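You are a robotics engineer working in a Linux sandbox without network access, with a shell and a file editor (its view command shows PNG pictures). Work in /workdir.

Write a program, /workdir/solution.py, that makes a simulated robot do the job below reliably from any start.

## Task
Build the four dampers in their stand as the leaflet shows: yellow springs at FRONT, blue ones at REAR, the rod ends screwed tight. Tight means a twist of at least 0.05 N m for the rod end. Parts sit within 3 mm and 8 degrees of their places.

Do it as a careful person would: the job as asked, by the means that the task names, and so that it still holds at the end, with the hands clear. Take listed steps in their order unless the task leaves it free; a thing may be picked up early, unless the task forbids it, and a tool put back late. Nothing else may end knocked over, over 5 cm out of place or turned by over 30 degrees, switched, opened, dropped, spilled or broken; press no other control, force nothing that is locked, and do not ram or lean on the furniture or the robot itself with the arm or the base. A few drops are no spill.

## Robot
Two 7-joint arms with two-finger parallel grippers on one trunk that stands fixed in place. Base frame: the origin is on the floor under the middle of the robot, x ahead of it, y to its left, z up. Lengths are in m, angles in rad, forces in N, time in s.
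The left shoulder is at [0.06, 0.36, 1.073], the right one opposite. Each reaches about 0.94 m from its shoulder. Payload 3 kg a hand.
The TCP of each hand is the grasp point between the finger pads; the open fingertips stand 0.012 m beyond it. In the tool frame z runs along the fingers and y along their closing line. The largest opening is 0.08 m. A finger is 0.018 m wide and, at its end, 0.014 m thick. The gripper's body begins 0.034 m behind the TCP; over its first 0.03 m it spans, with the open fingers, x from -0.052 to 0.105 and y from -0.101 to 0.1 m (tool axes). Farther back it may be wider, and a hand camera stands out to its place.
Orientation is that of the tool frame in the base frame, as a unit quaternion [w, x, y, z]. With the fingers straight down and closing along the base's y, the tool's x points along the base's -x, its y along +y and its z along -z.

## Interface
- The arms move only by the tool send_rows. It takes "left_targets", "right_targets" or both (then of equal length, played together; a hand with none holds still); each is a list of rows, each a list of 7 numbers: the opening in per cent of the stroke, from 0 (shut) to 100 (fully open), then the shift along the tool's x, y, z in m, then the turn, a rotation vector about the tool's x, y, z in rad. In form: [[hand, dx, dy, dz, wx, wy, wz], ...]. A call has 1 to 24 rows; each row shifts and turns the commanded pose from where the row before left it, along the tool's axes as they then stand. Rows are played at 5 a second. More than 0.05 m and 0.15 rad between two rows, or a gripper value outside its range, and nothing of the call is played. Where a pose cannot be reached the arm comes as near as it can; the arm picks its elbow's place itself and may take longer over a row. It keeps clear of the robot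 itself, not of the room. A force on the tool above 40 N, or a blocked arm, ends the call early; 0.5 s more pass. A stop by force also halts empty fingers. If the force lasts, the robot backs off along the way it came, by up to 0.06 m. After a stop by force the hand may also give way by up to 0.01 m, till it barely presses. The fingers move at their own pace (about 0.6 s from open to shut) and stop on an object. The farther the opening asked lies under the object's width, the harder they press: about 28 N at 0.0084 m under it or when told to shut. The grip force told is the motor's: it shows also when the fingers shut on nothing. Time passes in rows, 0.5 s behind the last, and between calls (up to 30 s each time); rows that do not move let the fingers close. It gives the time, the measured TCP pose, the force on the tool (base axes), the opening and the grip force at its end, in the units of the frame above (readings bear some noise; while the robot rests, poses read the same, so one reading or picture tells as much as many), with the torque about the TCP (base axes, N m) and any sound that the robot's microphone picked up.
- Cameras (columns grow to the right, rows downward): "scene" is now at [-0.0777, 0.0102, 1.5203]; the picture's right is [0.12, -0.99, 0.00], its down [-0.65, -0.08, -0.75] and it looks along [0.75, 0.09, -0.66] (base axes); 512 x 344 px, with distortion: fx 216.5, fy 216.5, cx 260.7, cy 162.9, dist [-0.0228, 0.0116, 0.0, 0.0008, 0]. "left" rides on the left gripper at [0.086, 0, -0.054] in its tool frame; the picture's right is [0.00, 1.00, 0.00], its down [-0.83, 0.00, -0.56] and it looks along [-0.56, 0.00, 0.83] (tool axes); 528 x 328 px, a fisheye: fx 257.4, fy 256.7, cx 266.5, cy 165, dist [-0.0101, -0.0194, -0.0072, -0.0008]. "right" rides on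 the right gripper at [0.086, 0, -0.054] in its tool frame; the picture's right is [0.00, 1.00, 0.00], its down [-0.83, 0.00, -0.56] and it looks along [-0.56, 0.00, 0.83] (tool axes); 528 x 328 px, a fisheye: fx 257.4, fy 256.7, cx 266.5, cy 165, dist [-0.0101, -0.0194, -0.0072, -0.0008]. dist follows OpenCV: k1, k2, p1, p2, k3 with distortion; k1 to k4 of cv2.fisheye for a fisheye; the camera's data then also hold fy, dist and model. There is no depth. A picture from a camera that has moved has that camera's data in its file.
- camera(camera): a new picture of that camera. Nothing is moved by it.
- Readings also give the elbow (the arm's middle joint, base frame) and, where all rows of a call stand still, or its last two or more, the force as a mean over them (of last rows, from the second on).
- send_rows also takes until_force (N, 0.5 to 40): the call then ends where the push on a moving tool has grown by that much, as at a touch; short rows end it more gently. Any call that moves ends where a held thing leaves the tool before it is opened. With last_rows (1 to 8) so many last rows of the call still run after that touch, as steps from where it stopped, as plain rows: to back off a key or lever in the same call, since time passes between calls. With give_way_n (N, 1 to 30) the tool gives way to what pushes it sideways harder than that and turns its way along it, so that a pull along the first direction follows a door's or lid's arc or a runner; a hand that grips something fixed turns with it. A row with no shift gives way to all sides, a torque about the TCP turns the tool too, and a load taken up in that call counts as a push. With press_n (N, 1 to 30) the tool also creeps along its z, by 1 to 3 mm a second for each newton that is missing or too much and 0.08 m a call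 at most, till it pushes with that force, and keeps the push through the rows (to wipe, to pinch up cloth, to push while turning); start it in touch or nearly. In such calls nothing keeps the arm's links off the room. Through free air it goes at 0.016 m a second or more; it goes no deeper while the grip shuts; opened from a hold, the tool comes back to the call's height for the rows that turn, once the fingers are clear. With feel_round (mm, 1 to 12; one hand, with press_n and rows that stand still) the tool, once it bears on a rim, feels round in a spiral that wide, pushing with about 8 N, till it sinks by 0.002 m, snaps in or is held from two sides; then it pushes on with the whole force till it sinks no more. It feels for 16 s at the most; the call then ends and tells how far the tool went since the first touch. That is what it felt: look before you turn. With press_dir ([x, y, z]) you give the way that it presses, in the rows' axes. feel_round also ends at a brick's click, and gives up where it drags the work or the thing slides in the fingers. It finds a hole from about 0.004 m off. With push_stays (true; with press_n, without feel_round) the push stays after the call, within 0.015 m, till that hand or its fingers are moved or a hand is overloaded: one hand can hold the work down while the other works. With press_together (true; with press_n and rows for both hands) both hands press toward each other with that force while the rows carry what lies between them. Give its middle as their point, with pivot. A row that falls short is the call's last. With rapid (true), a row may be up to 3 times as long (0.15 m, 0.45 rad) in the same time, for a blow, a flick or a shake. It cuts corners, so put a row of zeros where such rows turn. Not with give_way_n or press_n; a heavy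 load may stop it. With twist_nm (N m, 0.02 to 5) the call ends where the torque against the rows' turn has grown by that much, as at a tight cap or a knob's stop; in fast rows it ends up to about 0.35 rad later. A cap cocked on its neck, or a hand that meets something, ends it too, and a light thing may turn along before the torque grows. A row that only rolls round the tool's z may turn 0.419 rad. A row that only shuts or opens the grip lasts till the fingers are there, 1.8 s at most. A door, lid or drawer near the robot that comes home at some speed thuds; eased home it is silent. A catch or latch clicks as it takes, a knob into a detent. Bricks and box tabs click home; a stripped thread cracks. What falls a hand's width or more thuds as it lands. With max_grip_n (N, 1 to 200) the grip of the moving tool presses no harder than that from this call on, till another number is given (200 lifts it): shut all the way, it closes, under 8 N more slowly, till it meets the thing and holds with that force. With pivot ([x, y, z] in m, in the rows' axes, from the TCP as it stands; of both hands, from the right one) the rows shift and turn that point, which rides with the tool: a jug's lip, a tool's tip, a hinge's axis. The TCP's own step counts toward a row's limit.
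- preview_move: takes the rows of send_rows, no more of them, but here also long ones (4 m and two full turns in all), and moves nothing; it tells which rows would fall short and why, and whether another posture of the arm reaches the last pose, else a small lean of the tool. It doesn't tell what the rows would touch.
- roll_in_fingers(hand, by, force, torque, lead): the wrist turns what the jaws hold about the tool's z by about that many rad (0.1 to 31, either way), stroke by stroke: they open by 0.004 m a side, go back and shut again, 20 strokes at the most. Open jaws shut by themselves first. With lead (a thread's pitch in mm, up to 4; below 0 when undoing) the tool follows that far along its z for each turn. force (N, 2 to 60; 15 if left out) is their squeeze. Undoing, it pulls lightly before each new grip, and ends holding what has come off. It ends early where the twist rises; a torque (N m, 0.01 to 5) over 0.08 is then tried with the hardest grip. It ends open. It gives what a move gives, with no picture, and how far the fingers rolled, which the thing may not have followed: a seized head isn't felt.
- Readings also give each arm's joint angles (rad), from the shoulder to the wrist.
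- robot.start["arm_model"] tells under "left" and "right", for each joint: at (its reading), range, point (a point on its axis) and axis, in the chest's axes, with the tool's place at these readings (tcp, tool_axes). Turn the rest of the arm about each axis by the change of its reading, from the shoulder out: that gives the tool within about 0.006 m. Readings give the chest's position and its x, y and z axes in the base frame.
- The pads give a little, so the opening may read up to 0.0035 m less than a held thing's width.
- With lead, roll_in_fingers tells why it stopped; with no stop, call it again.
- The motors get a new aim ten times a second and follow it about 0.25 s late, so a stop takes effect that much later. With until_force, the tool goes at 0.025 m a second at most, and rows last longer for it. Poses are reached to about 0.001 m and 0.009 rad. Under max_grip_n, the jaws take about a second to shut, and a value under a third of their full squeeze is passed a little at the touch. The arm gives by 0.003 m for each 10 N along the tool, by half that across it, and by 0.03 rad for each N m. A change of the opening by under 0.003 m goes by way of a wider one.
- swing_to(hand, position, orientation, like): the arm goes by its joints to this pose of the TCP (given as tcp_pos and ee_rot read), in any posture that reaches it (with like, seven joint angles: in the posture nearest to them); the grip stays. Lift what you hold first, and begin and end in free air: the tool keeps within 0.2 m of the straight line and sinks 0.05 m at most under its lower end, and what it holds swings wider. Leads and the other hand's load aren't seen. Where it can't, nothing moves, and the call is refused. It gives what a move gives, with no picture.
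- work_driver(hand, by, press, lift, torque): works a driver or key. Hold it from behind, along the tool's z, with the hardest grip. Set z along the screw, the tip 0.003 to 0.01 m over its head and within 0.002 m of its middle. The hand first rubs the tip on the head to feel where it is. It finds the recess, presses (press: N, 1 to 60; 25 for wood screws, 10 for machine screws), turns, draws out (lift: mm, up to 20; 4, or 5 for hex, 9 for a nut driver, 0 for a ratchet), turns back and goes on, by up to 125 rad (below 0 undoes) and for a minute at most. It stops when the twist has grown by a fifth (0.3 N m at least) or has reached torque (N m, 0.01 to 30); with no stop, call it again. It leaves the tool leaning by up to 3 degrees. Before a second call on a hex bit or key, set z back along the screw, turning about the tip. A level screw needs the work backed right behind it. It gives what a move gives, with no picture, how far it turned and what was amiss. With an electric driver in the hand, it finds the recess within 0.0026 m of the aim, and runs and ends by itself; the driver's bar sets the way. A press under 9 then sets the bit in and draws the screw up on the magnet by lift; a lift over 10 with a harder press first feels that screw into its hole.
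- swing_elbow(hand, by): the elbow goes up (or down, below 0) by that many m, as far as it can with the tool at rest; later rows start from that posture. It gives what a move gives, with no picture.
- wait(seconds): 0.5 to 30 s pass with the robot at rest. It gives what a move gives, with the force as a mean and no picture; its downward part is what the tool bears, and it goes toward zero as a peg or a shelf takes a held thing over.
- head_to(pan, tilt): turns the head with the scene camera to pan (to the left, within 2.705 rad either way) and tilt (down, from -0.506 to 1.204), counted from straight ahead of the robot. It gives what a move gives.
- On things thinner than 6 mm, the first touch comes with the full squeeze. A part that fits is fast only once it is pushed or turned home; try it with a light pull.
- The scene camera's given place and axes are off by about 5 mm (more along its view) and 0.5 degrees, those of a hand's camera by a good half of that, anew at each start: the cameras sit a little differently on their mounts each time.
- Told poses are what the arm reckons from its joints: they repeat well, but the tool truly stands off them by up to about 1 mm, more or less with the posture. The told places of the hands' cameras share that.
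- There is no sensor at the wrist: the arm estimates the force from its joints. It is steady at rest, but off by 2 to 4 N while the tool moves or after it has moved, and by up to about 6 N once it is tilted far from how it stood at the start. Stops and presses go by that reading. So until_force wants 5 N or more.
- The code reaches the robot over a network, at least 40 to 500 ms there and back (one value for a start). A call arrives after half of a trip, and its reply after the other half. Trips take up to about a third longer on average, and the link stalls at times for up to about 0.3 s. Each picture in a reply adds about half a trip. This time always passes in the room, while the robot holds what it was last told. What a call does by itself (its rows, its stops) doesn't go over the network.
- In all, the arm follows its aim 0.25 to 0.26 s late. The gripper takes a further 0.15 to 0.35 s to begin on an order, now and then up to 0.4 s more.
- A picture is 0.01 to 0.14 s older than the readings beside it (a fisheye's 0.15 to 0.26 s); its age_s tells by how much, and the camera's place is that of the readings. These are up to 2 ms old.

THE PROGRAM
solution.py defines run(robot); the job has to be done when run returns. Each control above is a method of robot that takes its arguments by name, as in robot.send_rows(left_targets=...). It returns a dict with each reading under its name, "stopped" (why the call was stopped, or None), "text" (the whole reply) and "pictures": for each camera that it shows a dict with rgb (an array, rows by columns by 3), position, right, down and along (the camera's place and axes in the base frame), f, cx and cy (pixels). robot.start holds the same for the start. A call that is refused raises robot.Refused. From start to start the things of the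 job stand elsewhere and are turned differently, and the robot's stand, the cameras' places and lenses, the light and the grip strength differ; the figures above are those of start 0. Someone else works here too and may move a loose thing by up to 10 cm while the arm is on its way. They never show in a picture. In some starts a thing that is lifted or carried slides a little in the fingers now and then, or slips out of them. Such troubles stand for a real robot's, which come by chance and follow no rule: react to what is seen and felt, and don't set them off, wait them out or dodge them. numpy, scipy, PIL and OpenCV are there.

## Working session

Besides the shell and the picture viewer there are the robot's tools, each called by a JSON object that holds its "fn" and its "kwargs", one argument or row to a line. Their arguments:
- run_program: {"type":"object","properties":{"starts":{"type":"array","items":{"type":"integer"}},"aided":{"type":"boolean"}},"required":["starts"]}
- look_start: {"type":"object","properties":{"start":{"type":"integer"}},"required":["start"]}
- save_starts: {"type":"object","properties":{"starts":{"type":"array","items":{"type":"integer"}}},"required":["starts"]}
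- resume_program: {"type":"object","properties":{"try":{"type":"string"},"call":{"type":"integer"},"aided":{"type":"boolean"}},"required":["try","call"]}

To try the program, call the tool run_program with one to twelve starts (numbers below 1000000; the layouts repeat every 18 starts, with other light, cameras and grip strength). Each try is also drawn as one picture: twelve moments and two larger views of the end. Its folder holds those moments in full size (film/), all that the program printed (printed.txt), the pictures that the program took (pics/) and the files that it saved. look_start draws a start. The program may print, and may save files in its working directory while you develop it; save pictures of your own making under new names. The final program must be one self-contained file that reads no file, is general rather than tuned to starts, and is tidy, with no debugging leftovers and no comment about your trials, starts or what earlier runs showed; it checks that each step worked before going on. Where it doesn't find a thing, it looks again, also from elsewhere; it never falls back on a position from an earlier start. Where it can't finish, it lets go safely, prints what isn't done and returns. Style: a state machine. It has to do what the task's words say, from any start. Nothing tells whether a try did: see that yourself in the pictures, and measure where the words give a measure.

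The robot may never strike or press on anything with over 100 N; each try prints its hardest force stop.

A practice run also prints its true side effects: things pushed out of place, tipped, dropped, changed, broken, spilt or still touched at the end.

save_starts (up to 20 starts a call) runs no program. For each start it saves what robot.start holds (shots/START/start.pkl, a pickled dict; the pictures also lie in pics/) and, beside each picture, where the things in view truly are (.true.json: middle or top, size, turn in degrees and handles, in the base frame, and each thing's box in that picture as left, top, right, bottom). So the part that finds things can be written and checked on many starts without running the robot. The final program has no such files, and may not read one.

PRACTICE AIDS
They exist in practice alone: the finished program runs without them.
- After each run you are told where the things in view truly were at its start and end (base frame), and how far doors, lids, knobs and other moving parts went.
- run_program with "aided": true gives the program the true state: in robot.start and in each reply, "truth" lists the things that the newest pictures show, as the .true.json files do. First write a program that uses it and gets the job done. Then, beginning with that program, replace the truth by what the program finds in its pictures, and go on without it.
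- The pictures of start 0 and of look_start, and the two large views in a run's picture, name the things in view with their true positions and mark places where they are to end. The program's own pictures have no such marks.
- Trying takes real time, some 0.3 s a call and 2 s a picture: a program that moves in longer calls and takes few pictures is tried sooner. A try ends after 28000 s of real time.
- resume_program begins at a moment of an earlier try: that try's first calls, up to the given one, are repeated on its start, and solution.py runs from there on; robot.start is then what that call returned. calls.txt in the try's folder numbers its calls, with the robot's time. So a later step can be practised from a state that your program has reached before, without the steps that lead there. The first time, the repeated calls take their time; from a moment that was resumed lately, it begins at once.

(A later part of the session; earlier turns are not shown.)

```bash
cd /workdir && cat mk.sh && wc -l src/*.py dev/*.py && cat src/p0.py src/c0.py
```

```text
#!/bin/bash
cd /workdir; cat src/p0.py src/c0.py src/p1.py $(ls src/p2.py 2>/dev/null) src/p3.py "$@" > solution.py; python3 -c "import ast;ast.parse(open('solution.py').read())"
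    56 src/c0.py
    54 src/p0.py
   185 src/p1.py
   167 src/p2.py
   206 src/p3.py
   316 src/p4.py
    57 dev/ba.py
   108 dev/base.py
    35 dev/cam.py
    37 dev/dbg.py
    22 dev/e1.py
    17 dev/e10.py
    14 dev/e11.py
    37 dev/e2.py
    23 dev/e3.py
    45 dev/e4.py
    17 dev/e5.py
    28 dev/e6.py
    32 dev/e7.py
    23 dev/e8.py
    30 dev/e9.py
    35 dev/fit_stand.py
    42 dev/lib.py
    13 dev/spy.py
   130 dev/t1.py
    19 dev/v1.py
    20 dev/v2.py
    36 dev/v3.py
    21 dev/v4.py
    11 dev/v5.py
    21 dev/v6.py
     5 dev/x0.py
    14 dev/x1.py
    45 dev/x2.py
    14 dev/x3.py
  1935 total
"""Builds four dampers in their stand: bodies, springs, cups, then rod ends screwed tight.

Lengths are in m, angles in rad, forces in N; positions are in the robot's base frame.
"""
from collections import Counter, namedtuple
from copy import copy
from itertools import combinations

import cv2
import numpy as np
from scipy.spatial.transform import Rotation

MM = 0.001
UP = np.array([0.0, 0.0, 1.0])
HANDS = ("left", "right")
SIDE = {"left": 1.0, "right": -1.0}


def turn(vector):
    return Rotation.from_rotvec(vector).as_matrix()


def turn_vector(matrix):
    return Rotation.from_matrix(matrix).as_rotvec()


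def unit(vector):
    return vector / (np.linalg.norm(vector, axis=-1, keepdims=True) + 1e-12)


def heading(angle):
    return np.array([np.cos(angle), np.sin(angle), 0.0])


def wrap(angle, period=2 * np.pi):
    return (angle + period / 2) % period - period / 2


def tool_axes(yaw=0.0, pitch=0.0):
    """Fingers down, the camera facing along yaw; pitch tips the fingers forward."""
    return turn(UP * yaw) @ turn([0.0, -pitch, 0.0]) @ np.diag([-1.0, 1.0, -1.0])


def middles(low, high, count):
    """The middles of about count equal pieces of a range."""
    count = max(int(count), 1)
    return low + (np.arange(count) + 0.5) * (high - low) / count


def tipped(direction):
    """The shortest turn from straight up to this direction."""
    return turn(unit(np.cross(UP, direction)) * np.arccos(np.clip(unit(direction)[2], -1, 1)))


# ---------------------------------------------------------------- the robot, the bench and the parts

STROKE = 0.08
WRIST_MIDDLE = 0.785
CAMERA_PLACE = np.array([0.086, 0.0, -0.054])
CAMERA_AXES = np.array([[0.0, 1.0, 0.0], [-0.829, 0.0, -0.559], [-0.559, 0.0, 0.829]]).T

BENCH_MIDDLE = np.array([0.735, 0.035, 0.74])
BENCH_HALF = np.array([0.185, 0.52])
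CARRY_HEIGHT = BENCH_MIDDLE[2] + 0.19
GRID_STEP = 0.002
TILE = 13

SOCKET_PITCH = 0.056
TRAY_PITCH = 0.044
STAND_HEIGHT = 0.02
BLOCK_HALF = np.array([0.012, 0.014, 0.0065])
PLATE_HALF = np.array([0.0415, 0.1245, 0.002])
# How far a fit may change the stand's x, y, z and yaw, and the camera's place and axes.
STAND_AND_MOUNT = [0.02, 0.02, 0.0003, 0.1] + [0.003] * 3 + [0.006] * 3
STAND_ONLY = [0.002, 0.002, 0.0003, 0.005] + [0.00001] * 6

BLACK, WHITE, ORANGE, YELLOW, BLUE, METAL, WHITE_WALL = range(7)

# shape: cylinders as height of the middle, radius, half length (mm), axis (1 is y, 2 is z) and colour.
# tray, seat: the foot's height over the stand's top. entry: how far the part slides down to its seat.
# grip: the TCP's height over the foot. jaws: open, on the part, asked for. match: the least for a find.
Kind = namedtuple("Kind", "shape hand tray seat entry grip jaws match")
KINDS = {
    "body": Kind([(25.2, 12.6, 2.5, 2, ORANGE), (5.5, 5.5, 3.5, 1, BLACK), (16, 10.6, 4.7, 2, BLACK),
                  (44, 8.6, 16.5, 2, METAL), (64.3, 5.4, 3.9, 2, BLACK), (82, 1.8, 14, 2, WHITE)],
                 "left", -0.015, -0.011, 0.011, 0.066, (0.028, 0.017, 0.009), 0.48),
    "yellow spring": Kind([(26, 11.8, 25.2, 2, YELLOW)],
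                          "left", -0.008, 0.018, 0.068, 0.041, (0.034, 0.0235, 0.018), 0.55),
    "blue spring": Kind([(26, 11.8, 25.2, 2, BLUE)],
                        "left", -0.008, 0.018, 0.068, 0.041, (0.034, 0.0235, 0.018), 0.55),
    "cup": Kind([(7.45, 12.5, 3.05, 2, WHITE), (11.7, 5.8, 1.5, 2, WHITE)],
                "right", -0.008, 0.066, 0.02, 0.014, (0.034, 0.024, 0.019), 0.76),
    "rod end": Kind([(6.7, 4.4, 6.7, 2, BLACK), (18.9, 6.1, 3.05, 1, BLACK)],
                    "right", -0.008, 0.083, 0.003, 0.021, (0.022, 0.0085, 0.004), 0.62),
}
# Between the fingers a cup's top lies in shadow; its wall stands out.
HELD_CUP = [(7.3, 12.5, 2.8, 2, WHITE_WALL)]

# The leaflet's steps. Sockets count from the FRONT end of the stand.
STEPS = ([("body", socket) for socket in (3, 2, 1, 0)]
         + [("yellow spring", 1), ("yellow spring", 0), ("blue spring", 3), ("blue spring", 2)]
         + [(kind, socket) for kind in ("cup", "rod end") for socket in range(4)]
         + [("tightening", socket) for socket in (3, 2, 1, 0)])

THREAD_LEAD = 0.0007 / (2 * np.pi)
THREAD_TRAVEL = 0.004
EYE_DIAGONAL = 0.0145
SNUG, TIGHT = 0.03, 0.095  # N m
```

```bash
cd /workdir && cat src/p1.py src/p2.py
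```

```text
# ---------------------------------------------------------------- pictures

def colour_maps(image):
    """For each of the parts' colours, a picture of how much each pixel is like it."""
    light = image.mean(-1) / (image.mean() + 10)
    red, green, blue = np.moveaxis(image / (image.sum(-1, keepdims=True) + 30), -1, 0)
    tints = (red - green - 0.05, green - blue - np.abs(red - green) - 0.03, blue - green - 0.06)
    return [-light, light, *(np.clip(6 * tint, 0, 1) for tint in tints), light, light]


class View:
    """A fisheye picture of a hand camera. mount corrects the camera's told place and axes."""

    def __init__(self, picture, mount, opening):
        self.image = cv2.GaussianBlur(np.asarray(picture["rgb"], np.float32), (0, 0), 0.6)
        left, _, right = np.linalg.svd(np.array([picture[k] for k in ("right", "down", "along")]).T)
        self.told_axes = left @ right
        self.told_place = np.array(picture["position"], float)
        self.focal = np.array([picture["f"], picture["fy"]])
        self.centre = np.array([picture["cx"], picture["cy"]])
        self.lens = np.r_[np.array(picture["dist"])[::-1], 1.0]
        self.opening = opening
        self.remount(mount)
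        self.maps = colour_maps(self.image)

    def remount(self, mount):
        self.mount = mount
        self.place = self.told_place + self.told_axes @ mount[:3]
        self.axes = self.told_axes @ turn(mount[3:])

    def project(self, points):
        local = (points - self.place) @ self.axes
        aside = np.hypot(local[..., 0], local[..., 1]) + 1e-12
        angle = np.arctan2(aside, local[..., 2])
        bent = angle * np.polyval(self.lens, np.minimum(angle, 1.25) ** 2)
        return local[..., :2] * (bent / aside)[..., None] * self.focal + self.centre

    def sees(self, points):
        """Whether the points are in the picture and not behind a finger."""
        pixel = self.project(points)
        size = np.array(self.image.shape[1::-1])
        framed = ((pixel > 3) & (pixel < size - 4)).all(-1)
        framed &= np.linalg.norm((pixel - self.centre) / self.focal, axis=-1) < 0.98
        ray = (points - self.place) @ self.told_axes @ CAMERA_AXES.T
        eye = CAMERA_PLACE + CAMERA_AXES @ self.told_axes.T @ (self.place - self.told_place)
        for face in (0.0095, -0.0095):
            share = (face - eye[0]) / np.minimum(ray[..., 0], -1e-6)
            across = np.abs(eye[1] + share * ray[..., 1]) - self.opening / 2
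            depth = eye[2] + share * ray[..., 2]
            framed &= ~((share < 1) & (depth < 0.014) & (across > -0.001)
                        & (across < 0.017 + np.maximum(-depth, 0)))
        return framed

    def sample(self, pixels, colours, method=cv2.INTER_LINEAR):
        """The colour maps at an array of pixels; colours is one colour, or one for each row."""
        colours = np.broadcast_to(colours, len(pixels))
        values = np.zeros(pixels.shape[:2], np.float32)
        for colour in np.unique(colours):
            values[colours == colour] = cv2.remap(self.maps[colour], pixels[colours == colour].astype(np.float32),
                                                  None, method, borderMode=cv2.BORDER_REPLICATE)
        return values

    def edge_pixels(self, points, tangents, outward):
        """Where edge points lie in the picture, and the outward normals there."""
        pixel = self.project(points)
        along = self.project(points + 1e-4 * tangents) - pixel
        normal = unit(np.c_[-along[:, 1], along[:, 0]])
        normal[((self.project(points + 1e-4 * outward) - pixel) * normal).sum(1) < 0] *= -1
        return pixel, normal

    def find_edges(self, points, tangents, outward, colours, reach):
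        """Looks across the expected edges for the end of their colours. Gives pixels, normals and weights."""
        pixel, normal = self.edge_pixels(points, tangents, outward)
        offsets = np.arange(-reach - 1, reach + 1.01, 0.25)
        line = self.sample(pixel[:, None] + offsets[:, None] * normal[:, None], colours, cv2.INTER_CUBIC)
        coils = np.isin(colours, (YELLOW, BLUE))  # the gaps between a spring's coils are filled
        line[coils] = np.maximum.accumulate(cv2.dilate(line * coils[:, None], np.ones((5, 1)))[coils, ::-1], 1)[:, ::-1]
        slope = line[:, :-4] - line[:, 4:]
        slope[colours == METAL] = np.abs(slope[colours == METAL])
        before, middle, after = slope[:, :-2], slope[:, 1:-1], slope[:, 2:]
        peaks = middle * ((middle >= before) & (middle >= after))
        best = np.arange(len(pixel)), peaks.argmax(1)
        bend = np.minimum(before[best] - 2 * middle[best] + after[best], -1e-9)
        shift = offsets[3:-3][best[1]] + np.clip((before[best] - after[best]) / bend / 8, -0.25, 0.25)
        weight = self.sees(points) * (peaks[best] > 0.025) * np.minimum(peaks[best] / 0.1, 1)
        return pixel + shift[:, None] * normal, normal, weight


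def improve(misses, guess, prior, spread, tolerance):
    """Robust least squares on misses(x), in pixels, with a normal prior on x."""
    for _ in range(2):
        now = misses(guess)
        slopes = np.array([(misses(guess + step) - now) / 1e-5 for step in 1e-5 * np.eye(len(guess))]).T
        change = np.zeros(len(guess))
        for _ in range(6):
            weight = 4 / (1 + ((now + slopes @ change) / tolerance) ** 2)
            change = np.linalg.solve(slopes.T * weight @ slopes + np.diag(spread ** -2.0),
                                     (prior - guess) / spread ** 2 - slopes.T @ (weight * now))
        guess = guess + change
    return guess


def table_grid(centre, half, step):
    xs, ys = (np.arange(c - h, c + h + step / 2, step) for c, h in zip(centre, half))
    return np.stack(np.meshgrid(xs, ys, [centre[2]], indexing="ij"), -1)[:, :, 0]


def blobs(views, grid, colour, size):
    """Where on a level grid the views agree on a patch of this colour, about size wide."""
    cells = round(size / GRID_STEP) | 1
    around = cv2.getStructuringElement(cv2.MORPH_ELLIPSE, (2 * cells + 1,) * 2)
    total, count = np.zeros(grid.shape[:2], np.float32), np.zeros(grid.shape[:2], np.float32)
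    for view in views:
        likeness = cv2.blur(view.sample(view.project(grid), colour), (2, 2))
        seen = cv2.erode(view.sees(grid).astype(np.uint8), np.ones((cells, cells)))
        standing_out = np.minimum(cv2.morphologyEx(likeness, cv2.MORPH_TOPHAT, around) / 0.4, 1)
        total += seen * cv2.GaussianBlur(standing_out, (0, 0), cells / 3)
        count += seen
    return total / np.maximum(count, 1.3)


# ---------------------------------------------------------------- the stand

def spot_stand(views):
    """Finds a row of four dark blocks on a lighter plate. Gives [x, y, z, yaw], or None."""
    grid = table_grid(BENCH_MIDDLE + UP * (STAND_HEIGHT - 0.004), BENCH_HALF, GRID_STEP)
    dark = blobs(views, grid, BLACK, 0.022)
    best, found = 0.2, None
    for yaw in np.arange(-0.8, 0.801, 0.02):
        row = np.array([cv2.warpAffine(dark, np.c_[np.eye(2), k * SOCKET_PITCH / GRID_STEP * heading(-yaw)[:2]],
                                       dark.shape[::-1]) for k in np.arange(-2, 2.1, 0.5)])
        score = (row[1::2] - np.maximum(row[:-1:2], row[2::2])).min(0)
        if score.max() > best:
            best = score.max()
            found = np.r_[grid.reshape(-1, 3)[score.argmax(), :2], BENCH_MIDDLE[2] + STAND_HEIGHT, yaw]
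    return found


def box_outline(eye, centre, half, step, flat=False):
    """Rows of point, tangent and outward direction along a box's outline as seen from eye."""
    rows = []
    for axis, (a, b) in enumerate(((1, 2), (0, 2), (0, 1))):
        for sign_a, sign_b in ((-1, -1), (-1, 1), (1, -1), (1, 1)):
            faces = sign_a * (eye - centre)[a] > half[a], sign_b * (eye - centre)[b] > half[b]
            if faces[0] == faces[1] or flat and not (b == 2 and faces[1]):
                continue
            out = sign_a * np.eye(3)[a] + sign_b * np.eye(3)[b]
            for share in np.linspace(-0.8, 0.8, max(2, int(2 * half[axis] / step))):
                rows.append([centre + (out + share * np.eye(3)[axis]) * half, np.eye(3)[axis], out])
    return rows


def fit_stand(views, guess, spread):
    """Fits the stand and the camera's mount to edges. Gives both and the share of edges that fit."""
    prior = np.r_[guess, views[0].mount, np.zeros(6 * len(views))]
    reaches = (12, 9, 6, 4, 2, 1.5) if spread[0] > 0.005 else (4, 2, 1.5)
    spread = np.r_[spread, np.tile(np.array(spread[4:]) / 10, len(views))]

    def placed(x, k, points):
        views[k].remount(x[4:10] + x[10 + 6 * k:16 + 6 * k])
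        return points @ turn(UP * x[3]).T + x[:3]

    def misses(x):
        return np.concatenate([((views[k].project(placed(x, k, points)) - pixel) * normal).sum(1) * weight
                               for k, (points, pixel, normal, weight) in enumerate(edges)])

    x = prior
    for reach in reaches:
        edges, expected = [], 0
        for k, view in enumerate(views):
            axes = turn(UP * x[3])
            eye = (view.place - x[:3]) @ axes
            blocks = [row for j in range(4) for row in box_outline(
                eye, np.array([0, (1.5 - j) * SOCKET_PITCH, -BLOCK_HALF[2]]), BLOCK_HALF, 0.003)]
            plate = box_outline(eye, -UP * (2 * BLOCK_HALF[2] + PLATE_HALF[2]), PLATE_HALF, 0.006, flat=True)
            points, tangents, outward = np.swapaxes(blocks + plate, 0, 1)
            pixel, normal, weight = view.find_edges(placed(x, k, points), tangents @ axes.T, outward @ axes.T,
                                                    np.array([BLACK] * len(blocks) + [METAL] * len(plate)), reach)
            edges.append([values[weight > 0] for values in (points, pixel, normal, weight)])
            expected += view.sees(placed(x, k, points)).sum()
        x = improve(misses, x, prior, spread, reach / 5)
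    fitting = np.abs(misses(x)) < 0.6 * np.concatenate([edge[3] for edge in edges])
    return x[:4], x[4:10], fitting.sum() / max(expected, 1)


# ---------------------------------------------------------------- the parts

class Part:
    """A part of some kind with its foot at a place. Its z runs from foot to top, its y across the flats."""

    def __init__(self, kind, foot, axes=np.eye(3), shape=None):
        self.kind, self.foot, self.axes, self.match = kind, foot, axes, 0.0
        self.shape = np.array(shape or KINDS[kind].shape) * [MM, MM, MM, 1, 1]
        self.length = max(z + (half if axis == 2 else radius) for z, radius, half, axis, _ in self.shape)

    def posed(self, foot, axes=None, match=0.0):
        """The same part elsewhere."""
        part = copy(self)
        part.foot, part.axes, part.match = foot, self.axes if axes is None else axes, match
        return part

    def turned(self, rotation, height=0.0):
        """The same part, turned about the point at this height on its axis."""
        return self.posed(self.at(height) - height * rotation @ self.axes[:, 2], rotation @ self.axes)

    def hull(self):
        """Points all over the part."""
        ring = np.array([heading(angle) for angle in middles(0, 2 * np.pi, 8)]) @ self.axes.T
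        return np.concatenate([self.at(z + rise) + radius * ring for z, radius, half, axis, _ in self.shape
                               for rise in np.linspace(-1, 1, 2 + int(half / 0.004)) * (half if axis == 2 else radius)])

    def at(self, height):
        return self.foot + height * self.axes[:, 2]

    def lean(self):
        return np.arccos(np.clip(self.axes[2, 2], -1, 1))

    def yaw(self):
        return np.arctan2(self.axes[1, 0], self.axes[0, 0])

    def crossed(self, points, eye, beyond=False):
        """For each cylinder, whether it meets the lines of sight before the points, or beyond them."""
        start, ray = (points - self.foot) @ self.axes, (eye - points) @ self.axes * (-1 if beyond else 1) + 1e-12
        hits = []
        for z, radius, half, axis, _ in self.shape:
            axis, place = int(axis), start - z * UP
            flat, course = np.delete(place, axis, 1), np.delete(ray, axis, 1)
            speed = (course ** 2).sum(1)
            nearest = -(flat * course).sum(1) / speed
            chord = np.sqrt(np.maximum(nearest ** 2 - ((flat ** 2).sum(1) - radius ** 2) / speed, 0))
            middle, span = -place[:, axis] / ray[:, axis], np.abs(half / ray[:, axis])
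            hits.append(np.maximum(np.maximum(nearest - chord, middle - span), 0)
                        < np.minimum(nearest + chord, middle + span))
        return np.array(hits)

    def outline(self, eye, step=0.0015):
        """Points, tangents, outward directions and colours along the outline as seen from eye."""
        pieces = []
        for z, radius, half, axis, colour in self.shape:
            centre, along = self.at(z), self.axes[:, int(axis)]
            height = (eye - centre) @ along
            toward = eye - centre - height * along
            graze = np.arccos(min(radius / np.linalg.norm(toward), 1))
            plane = unit(np.array([toward, np.cross(along, toward)]))
            for sign in (-1, 1):
                rise = middles(-half, half, 2 * half / step)[:, None] * along
                out = np.array([np.cos(graze), sign * np.sin(graze)]) @ plane
                pieces.append(np.broadcast_arrays(centre + radius * out + rise, along, out, colour))
                far = sign * height > half and colour != WHITE_WALL
                arc = (graze, 2 * np.pi - graze) if far else (-graze, graze)
                angles = middles(*arc, (arc[1] - arc[0]) * radius / step)
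                out = np.c_[np.cos(angles), np.sin(angles)] @ plane
                pieces.append(np.broadcast_arrays(centre + radius * out + sign * half * along,
                                                  np.cross(along, out), out + sign * along, colour))
        points, tangents, outward, colours = np.concatenate(pieces, 1)
        beside = points + 0.0003 * outward
        alike = (self.shape[:, 4:] == colours[:, 0]) & (colours[:, 0] != WHITE_WALL)
        shown = ~(self.crossed(beside, eye) | self.crossed(beside, eye, beyond=True) & alike).any(0)
        return points[shown], tangents[shown], outward[shown], colours[shown, 0].astype(int)


def outline_match(views, part, shifts):
    """For each shift of the part, how much of its outline the views show, from 0 to 1."""
    total, seen = np.zeros(len(shifts)), 0.0
    for view in views:
        points, tangents, outward, colours = part.outline(view.place, 0.0025)
        pixel, normal = view.edge_pixels(points, tangents, outward)
        middle = part.at(part.length / 2)
        pixels = pixel[:, None] + view.project(middle + shifts) - view.project(middle)
        inner, outer = (view.sample(pixels + side * normal[:, None], colours) for side in (-1.8, 1.8))
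        coils = np.isin(colours, (YELLOW, BLUE))
        for side in (inner, outer) if coils.any() else ():
            side[coils] = cv2.dilate(side[coils], np.ones((3, 1)))
        contrast = np.tanh((inner - outer) / 0.15)
        contrast[colours == METAL] **= 2
        shown = view.sees(points)
        total += shown @ contrast / len(points)
        seen += shown.mean()
    return total / max(seen, min(0.6 * len(views), 1.5))


def best_match(views, parts, shifts):
    """The best of these parts at the best of these shifts."""
    matches = np.array([outline_match(views, part, shifts) for part in parts])
    which, where = np.unravel_index(matches.argmax(), matches.shape)
    return parts[which].posed(parts[which].foot + shifts[where], match=matches.max())


def fit_part(views, part, spread, frame=np.eye(3), pivot=0.0):
    """Fits a part to edges. spread says how far it may shift and turn in frame, about a height on its axis."""
    centre = part.at(pivot)

    def moved(x, points):
        return centre + frame @ x[:3] + (points - centre) @ turn(frame @ x[3:]).T

    def misses(x):
        return np.concatenate([((view.project(moved(x, points)) - pixel) * normal).sum(1) * weight
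                               for view, points, pixel, normal, weight in edges]) / 2

    x, found = np.zeros(6), part
    for reach in (4, 3, 2, 1.5):
        edges = []
        for view in views:
            outline = found.outline(view.place)
            points = part.foot + (outline[0] - found.foot) @ found.axes @ part.axes.T
            edges.append((view, points, *view.find_edges(*outline, reach)))
        x = improve(misses, x, np.zeros(6), np.maximum(spread, 1e-6), reach / 8)
        found = part.posed(moved(x, part.foot), turn(frame @ x[3:]) @ part.axes)
    found.match = outline_match(views, found, np.zeros((1, 3)))[0]
    return found


def shifts_within(half, step, frame=np.eye(3)):
    """A grid of shifts that fills a box."""
    ticks = [np.arange(-round(h / step), round(h / step) + 1) * step for h in half]
    return np.stack(np.meshgrid(*ticks, indexing="ij"), -1).reshape(-1, 3) @ frame.T


def spot_parts(views, poses, centre, half):
    """Searches a patch of table for parts that rest like one of the poses. Gives them, the clearest first."""
    height, radius, _, _, colour = poses[0].shape[0]
    grid = table_grid(np.r_[centre[:2], poses[0].at(height)[2]], half, GRID_STEP)
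    strength = cv2.dilate(blobs(views, grid, int(colour), max(2 * radius, 0.013)), np.ones((TILE, TILE)))
    tiles = (slice(TILE // 2, None, TILE),) * 2
    found = []
    for spot in grid[tiles][strength[tiles] > 0.15]:
        guesses = [pose.posed(spot - height * pose.axes[:, 2]) for pose in poses]
        guess = best_match(views, guesses, shifts_within(np.array([1, 1, 0]) * TILE * GRID_STEP / 2, 0.0013))
        if guess.match > 0.5:
            found.append(fit_part(views, guess, np.array([0.003, 0.003, 0.0007, 0.005, 0.005, 0.3]), pivot=height))
    found.sort(key=lambda part: -part.match)
    return [part for k, part in enumerate(found)
            if part.match > KINDS[part.kind].match
            and all(np.linalg.norm(part.at(height) - other.at(height)) > 0.02 for other in found[:k])]


def tray_row(parts):
    """Those of the parts that stand in one row of a tray, turned along it."""
    rows = [parts[:1]]
    for first, last in combinations(parts, 2):
        step = TRAY_PITCH * unit(last.foot - first.foot)
        count = round(np.linalg.norm(last.foot - first.foot) / TRAY_PITCH)
        if count <= 3:
            rows.append([part for k in range(count + 1) for part in parts
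                         if np.linalg.norm(part.foot - first.foot - k * step) < 0.004])
    row = max(rows, key=lambda members: sum(part.match for part in members))
    if len(row) < 2:
        return row
    along = row[-1].foot - row[0].foot
    return [part.posed(part.foot, turn(UP * np.arctan2(along[1], along[0]))) for part in row]
```

```bash
cd /workdir && cat src/p3.py
```

```text
# ---------------------------------------------------------------- the arms

class Trouble(Exception):
    """A step did not work."""


class Arm:
    """One arm. Rows count from the commanded pose, so that pose is tracked here as aim and axes."""

    def __init__(self, robot, hand):
        self.robot, self.hand, self.reply = robot, hand, robot.start
        self.aim, self.axes = self.pose()
        self.opening = min(self.width(), STROKE)
        self.shoulder = np.add(robot.start["chest position"], [0.06, 0.36 * SIDE[hand], 0.0])
        self.mount = np.zeros(6)

    def read(self, name):
        return self.reply[f"{self.hand}_{name}"]

    def pose(self):
        return np.array(self.read("tcp_pos")), Rotation.from_quat(np.roll(self.read("ee_rot"), -1)).as_matrix()

    def width(self):
        return self.read("gripper_width")

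    def holds(self, kind):
        return abs(self.width() - KINDS[kind].jaws[1]) < 0.003 and self.read("grasp_force") > 3

    def look(self):
        return View(self.robot.camera(camera=self.hand)["pictures"][self.hand], self.mount, self.width())

    def azimuth(self, place):
        return np.arctan2(place[1] - self.shoulder[1], place[0] - self.shoulder[0])

    def slack(self, place, axes):
        """How much of the arm's length is to spare at this pose."""
        wrist = (place - self.shoulder) @ axes - [0.0, 0.0, 0.207]
        return 0.7194 - np.hypot(np.hypot(*wrist[:2]) - 0.088, wrist[2])

    def yaw_of(self, place, axes):
        """The yaw of these tool axes, counted within the wrist's range."""
        middle = self.azimuth(place) - WRIST_MIDDLE * SIDE[self.hand]
        return middle + wrap(np.arctan2(-axes[0, 1], axes[1, 1]) - middle)

    def play(self, rows, **options):
        """Plays rows of shift and turn; tells whether they ran to their end."""
        for first in range(0, len(rows), 24):
            batch = np.round(rows[first:first + 24], 4)
            targets = [[float(100 * self.opening / STROKE), *row] for row in batch.tolist()]
            self.reply = self.robot.send_rows(**{f"{self.hand}_targets": targets}, **options)
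            if self.reply["stopped"]:
                self.aim, self.axes = self.pose()
                return False
            for row in batch:
                self.aim, self.axes = self.aim + self.axes @ row[:3], self.axes @ turn(row[3:])
        return True

    def push(self, place, axes=None, step=0.002, swing=0.05, **options):
        """Aims straight at a pose, whatever the hand touches; tells whether nothing stopped it."""
        axes = self.axes if axes is None else axes
        shift = place - self.aim
        yaw = self.yaw_of(place, axes) - self.yaw_of(self.aim, self.axes)
        spin = turn_vector((turn(UP * yaw) @ self.axes).T @ axes)
        count = int(max(np.linalg.norm(shift) / step, np.linalg.norm(spin + yaw * self.axes[2]) / swing)) + 1
        way = [turn(UP * yaw * share) @ self.axes @ turn(spin * share) for share in np.linspace(0, 1, count + 1)]
        rows = [np.r_[shift @ now / count, turn_vector(now.T @ then)] for now, then in zip(way, way[1:])]
        return self.play(rows + [np.zeros(6)], **options)

    def move(self, place, axes=None, step=0.035, swing=0.12, **options):
        """Goes straight to a pose through free air and checks that it got there."""
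        axes = self.axes if axes is None else axes
        for _ in range(2):
            if self.push(place, axes, step, swing, **options) or "held thing" not in self.reply["stopped"]:
                break
        reached, reached_axes = self.pose()
        twisted = turn_vector(self.axes.T @ reached_axes)
        if np.linalg.norm(reached - place) > 0.005 or np.linalg.norm(twisted) > 0.05:
            raise Trouble(f"the {self.hand} hand did not get to {np.round(place, 3)}")
        # The arm follows in small steps: only a miss beyond these is wholly an error of the tracking.
        self.aim = reached - 0.7 * np.clip(reached - self.aim, -0.0007, 0.0007)
        self.axes = reached_axes @ turn(-0.7 * np.clip(twisted, -0.006, 0.006))

    def settle(self, place, axes=None, step=0.01):
        """Moves to a pose as exactly as the arm can."""
        for _ in range(3):
            self.move(place, axes, step)
            if np.abs(self.pose()[0] - place).max() < 0.0006:
                break

    def rise(self):
        if self.aim[2] < CARRY_HEIGHT - 0.005:
            self.move(np.r_[self.aim[:2], CARRY_HEIGHT], step=0.012)

    def travel(self, place, axes):
        """Goes to a pose over the top of everything on the bench."""
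        self.rise()
        self.move(np.r_[place[:2], max(place[2], CARRY_HEIGHT)], axes)
        if place[2] < CARRY_HEIGHT:
            self.move(place, axes, step=0.015)

    def lower(self, place):
        """Lowers what is held until it rests, about at this place. Tells how much higher that is."""
        for depth in (0.001, 0.002, 0.003, 0.004, 0.005):
            free = self.push(place - UP * depth, step=0.004, until_force=14)
            if not free or self.pose()[0][2] - self.aim[2] > 0.0016:
                break
        return self.pose()[0][2] - place[2]

    def roll(self, angle):
        """Turns the tool about its z; tells how far it got."""
        before, count = self.yaw_of(self.aim, self.axes), int(abs(angle) / 0.25) + 1
        self.play([[0, 0, 0, 0, 0, angle / count]] * count)
        return before - self.yaw_of(self.aim, self.axes)

    def set_jaws(self, opening):
        self.opening = opening
        for _ in range(2):
            if self.play([np.zeros(6)] * 8):
                break

    def set_gap(self, gap):
        """Sets the jaws like a spanner. Jaws that stop short of the order would clamp at the first touch."""
        order = gap
        for attempt in range(8):
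            self.set_jaws(order)
            width = self.width()
            if width < order + 0.00015:
                self.opening = order + 0.0005
                return
            if self.read("grasp_force") > 2:
                break
            order = width + 0.0003 if width < gap + 0.0005 else gap - 0.0004 * (attempt % 3 + 1)
            self.set_jaws(0.016 + 0.001 * attempt)
        raise Trouble("the jaws do not close round the rod end's eye")

    def twist(self):
        """The torque on an eye that prises the jaws apart."""
        width = min(self.width(), EYE_DIAGONAL)
        lever = np.sqrt(EYE_DIAGONAL ** 2 - width ** 2) + 0.2 * width
        return self.read("grasp_force") * lever if width > self.opening else 0.0


# ---------------------------------------------------------------- planning a grasp

Grasp = namedtuple("Grasp", "cost part height pick place")


def clearance(place, axes, opening, points):
    """The least distance between the hand at this pose and the points or the bench."""
    half = opening / 2
    boxes = np.array([  # in the tool frame: x from, to; |y| from, to; z from, to
        [-0.022, 0.022, 0, 0.102, -0.1, -0.034], [-0.052, -0.028, 0, 0.016, -0.083, -0.043],
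        [0.07, 0.105, 0, 0.022, -0.08, -0.046], [0, 0.09, 0, 0.015, -0.11, -0.065],
        [-0.05, 0.05, 0, 0.05, -0.27, -0.1], [-0.012, 0.012, half, half + 0.026, -0.034, -0.018],
        [-0.011, 0.011, half, half + 0.02, -0.018, -0.01], [-0.009, 0.009, half, half + 0.014, -0.01, 0.012]])
    up = np.array([axes[2, 0], -abs(axes[2, 1]), axes[2, 2]])
    lowest = place[2] + np.minimum(boxes[:, ::2] * up, boxes[:, 1::2] * up).sum(1).min()
    local = (points - place) @ axes
    local[:, 1] = np.abs(local[:, 1])
    gaps = np.maximum(boxes[:, None, ::2] - local, local - boxes[:, None, 1::2])
    distances = np.linalg.norm(np.maximum(gaps, 0), axis=-1) + np.minimum(gaps.max(-1), 0)
    return distances.min(initial=lowest - BENCH_MIDDLE[2] + 0.003)


def obstacles_around(place, parts):
    """Points of the parts near a place, and of the back of the bench, where the leaflet stands."""
    back = BENCH_MIDDLE + [BENCH_HALF[0] + 0.01, 0, 0.15] + shifts_within((0, 0.22, 0.15), 0.02)
    points = np.concatenate([back] + [part.hull() for part in parts])
    return points[np.linalg.norm((points - place)[:, :2], axis=1) < 0.2]


def pose_cost(arm, place, axes, opening, points):
    """How bad a pose of the hand is; from 100 on it is out of the question."""
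    slack = min(arm.slack(place, axes), arm.slack(np.r_[place[:2], CARRY_HEIGHT], axes))
    yaw = arm.yaw_of(place, axes)
    if slack < 0.012 or abs(yaw - arm.azimuth(place) + WRIST_MIDDLE * SIDE[arm.hand]) > 2.6:
        return 100.0
    gap = clearance(place, axes, opening, points)
    return max(0.005 - gap, 0) * 1000 + max(0.001 - gap, 0) * 20000 + max(0.025 - slack, 0) * 100 + 0.3 * abs(yaw)


def plan_grasp(arm, part, seat, others):
    """The best way to hold a part so that the hand has room both where it is and at its seat."""
    kind = KINDS[part.kind]
    others = [other for other in others if other is not part]
    around = [obstacles_around(at.foot, [other for other in others if np.linalg.norm((other.foot - at.foot)[:2]) > 0.01])
              for at in (part, seat)]
    spins = np.arange(36) * np.pi / 18
    grasps = []
    for pitch in np.arange(0, 0.51, 0.1):
        height = kind.grip + 0.009 * np.sin(pitch) - 0.012 * (1 - np.cos(pitch))
        pick, place = (np.array([pose_cost(arm, at.at(height), at.axes @ tool_axes(spin, pitch), kind.jaws[0], points)
                                 for spin in spins]) for at, points in zip((part, seat), around))
        costs = pick[:, None] + place + 2 * pitch
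        if part.kind == "body":  # the lug has to meet its slot
            costs[np.abs(np.sin(spins[:, None] - spins)) > 0.01] = np.inf
        if part.kind == "rod end":  # it is held by its flats
            costs[np.abs(np.sin(spins)) > 0.01] = np.inf
        first, second = spins[list(np.unravel_index(costs.argmin(), costs.shape))]
        grasps.append(Grasp(costs.min(), part, height, part.axes @ tool_axes(first, pitch),
                            seat.axes @ tool_axes(second, pitch)))
        if costs.min() < 2 * pitch + 0.6:
            break
    return min(grasps, key=lambda grasp: grasp.cost)
```

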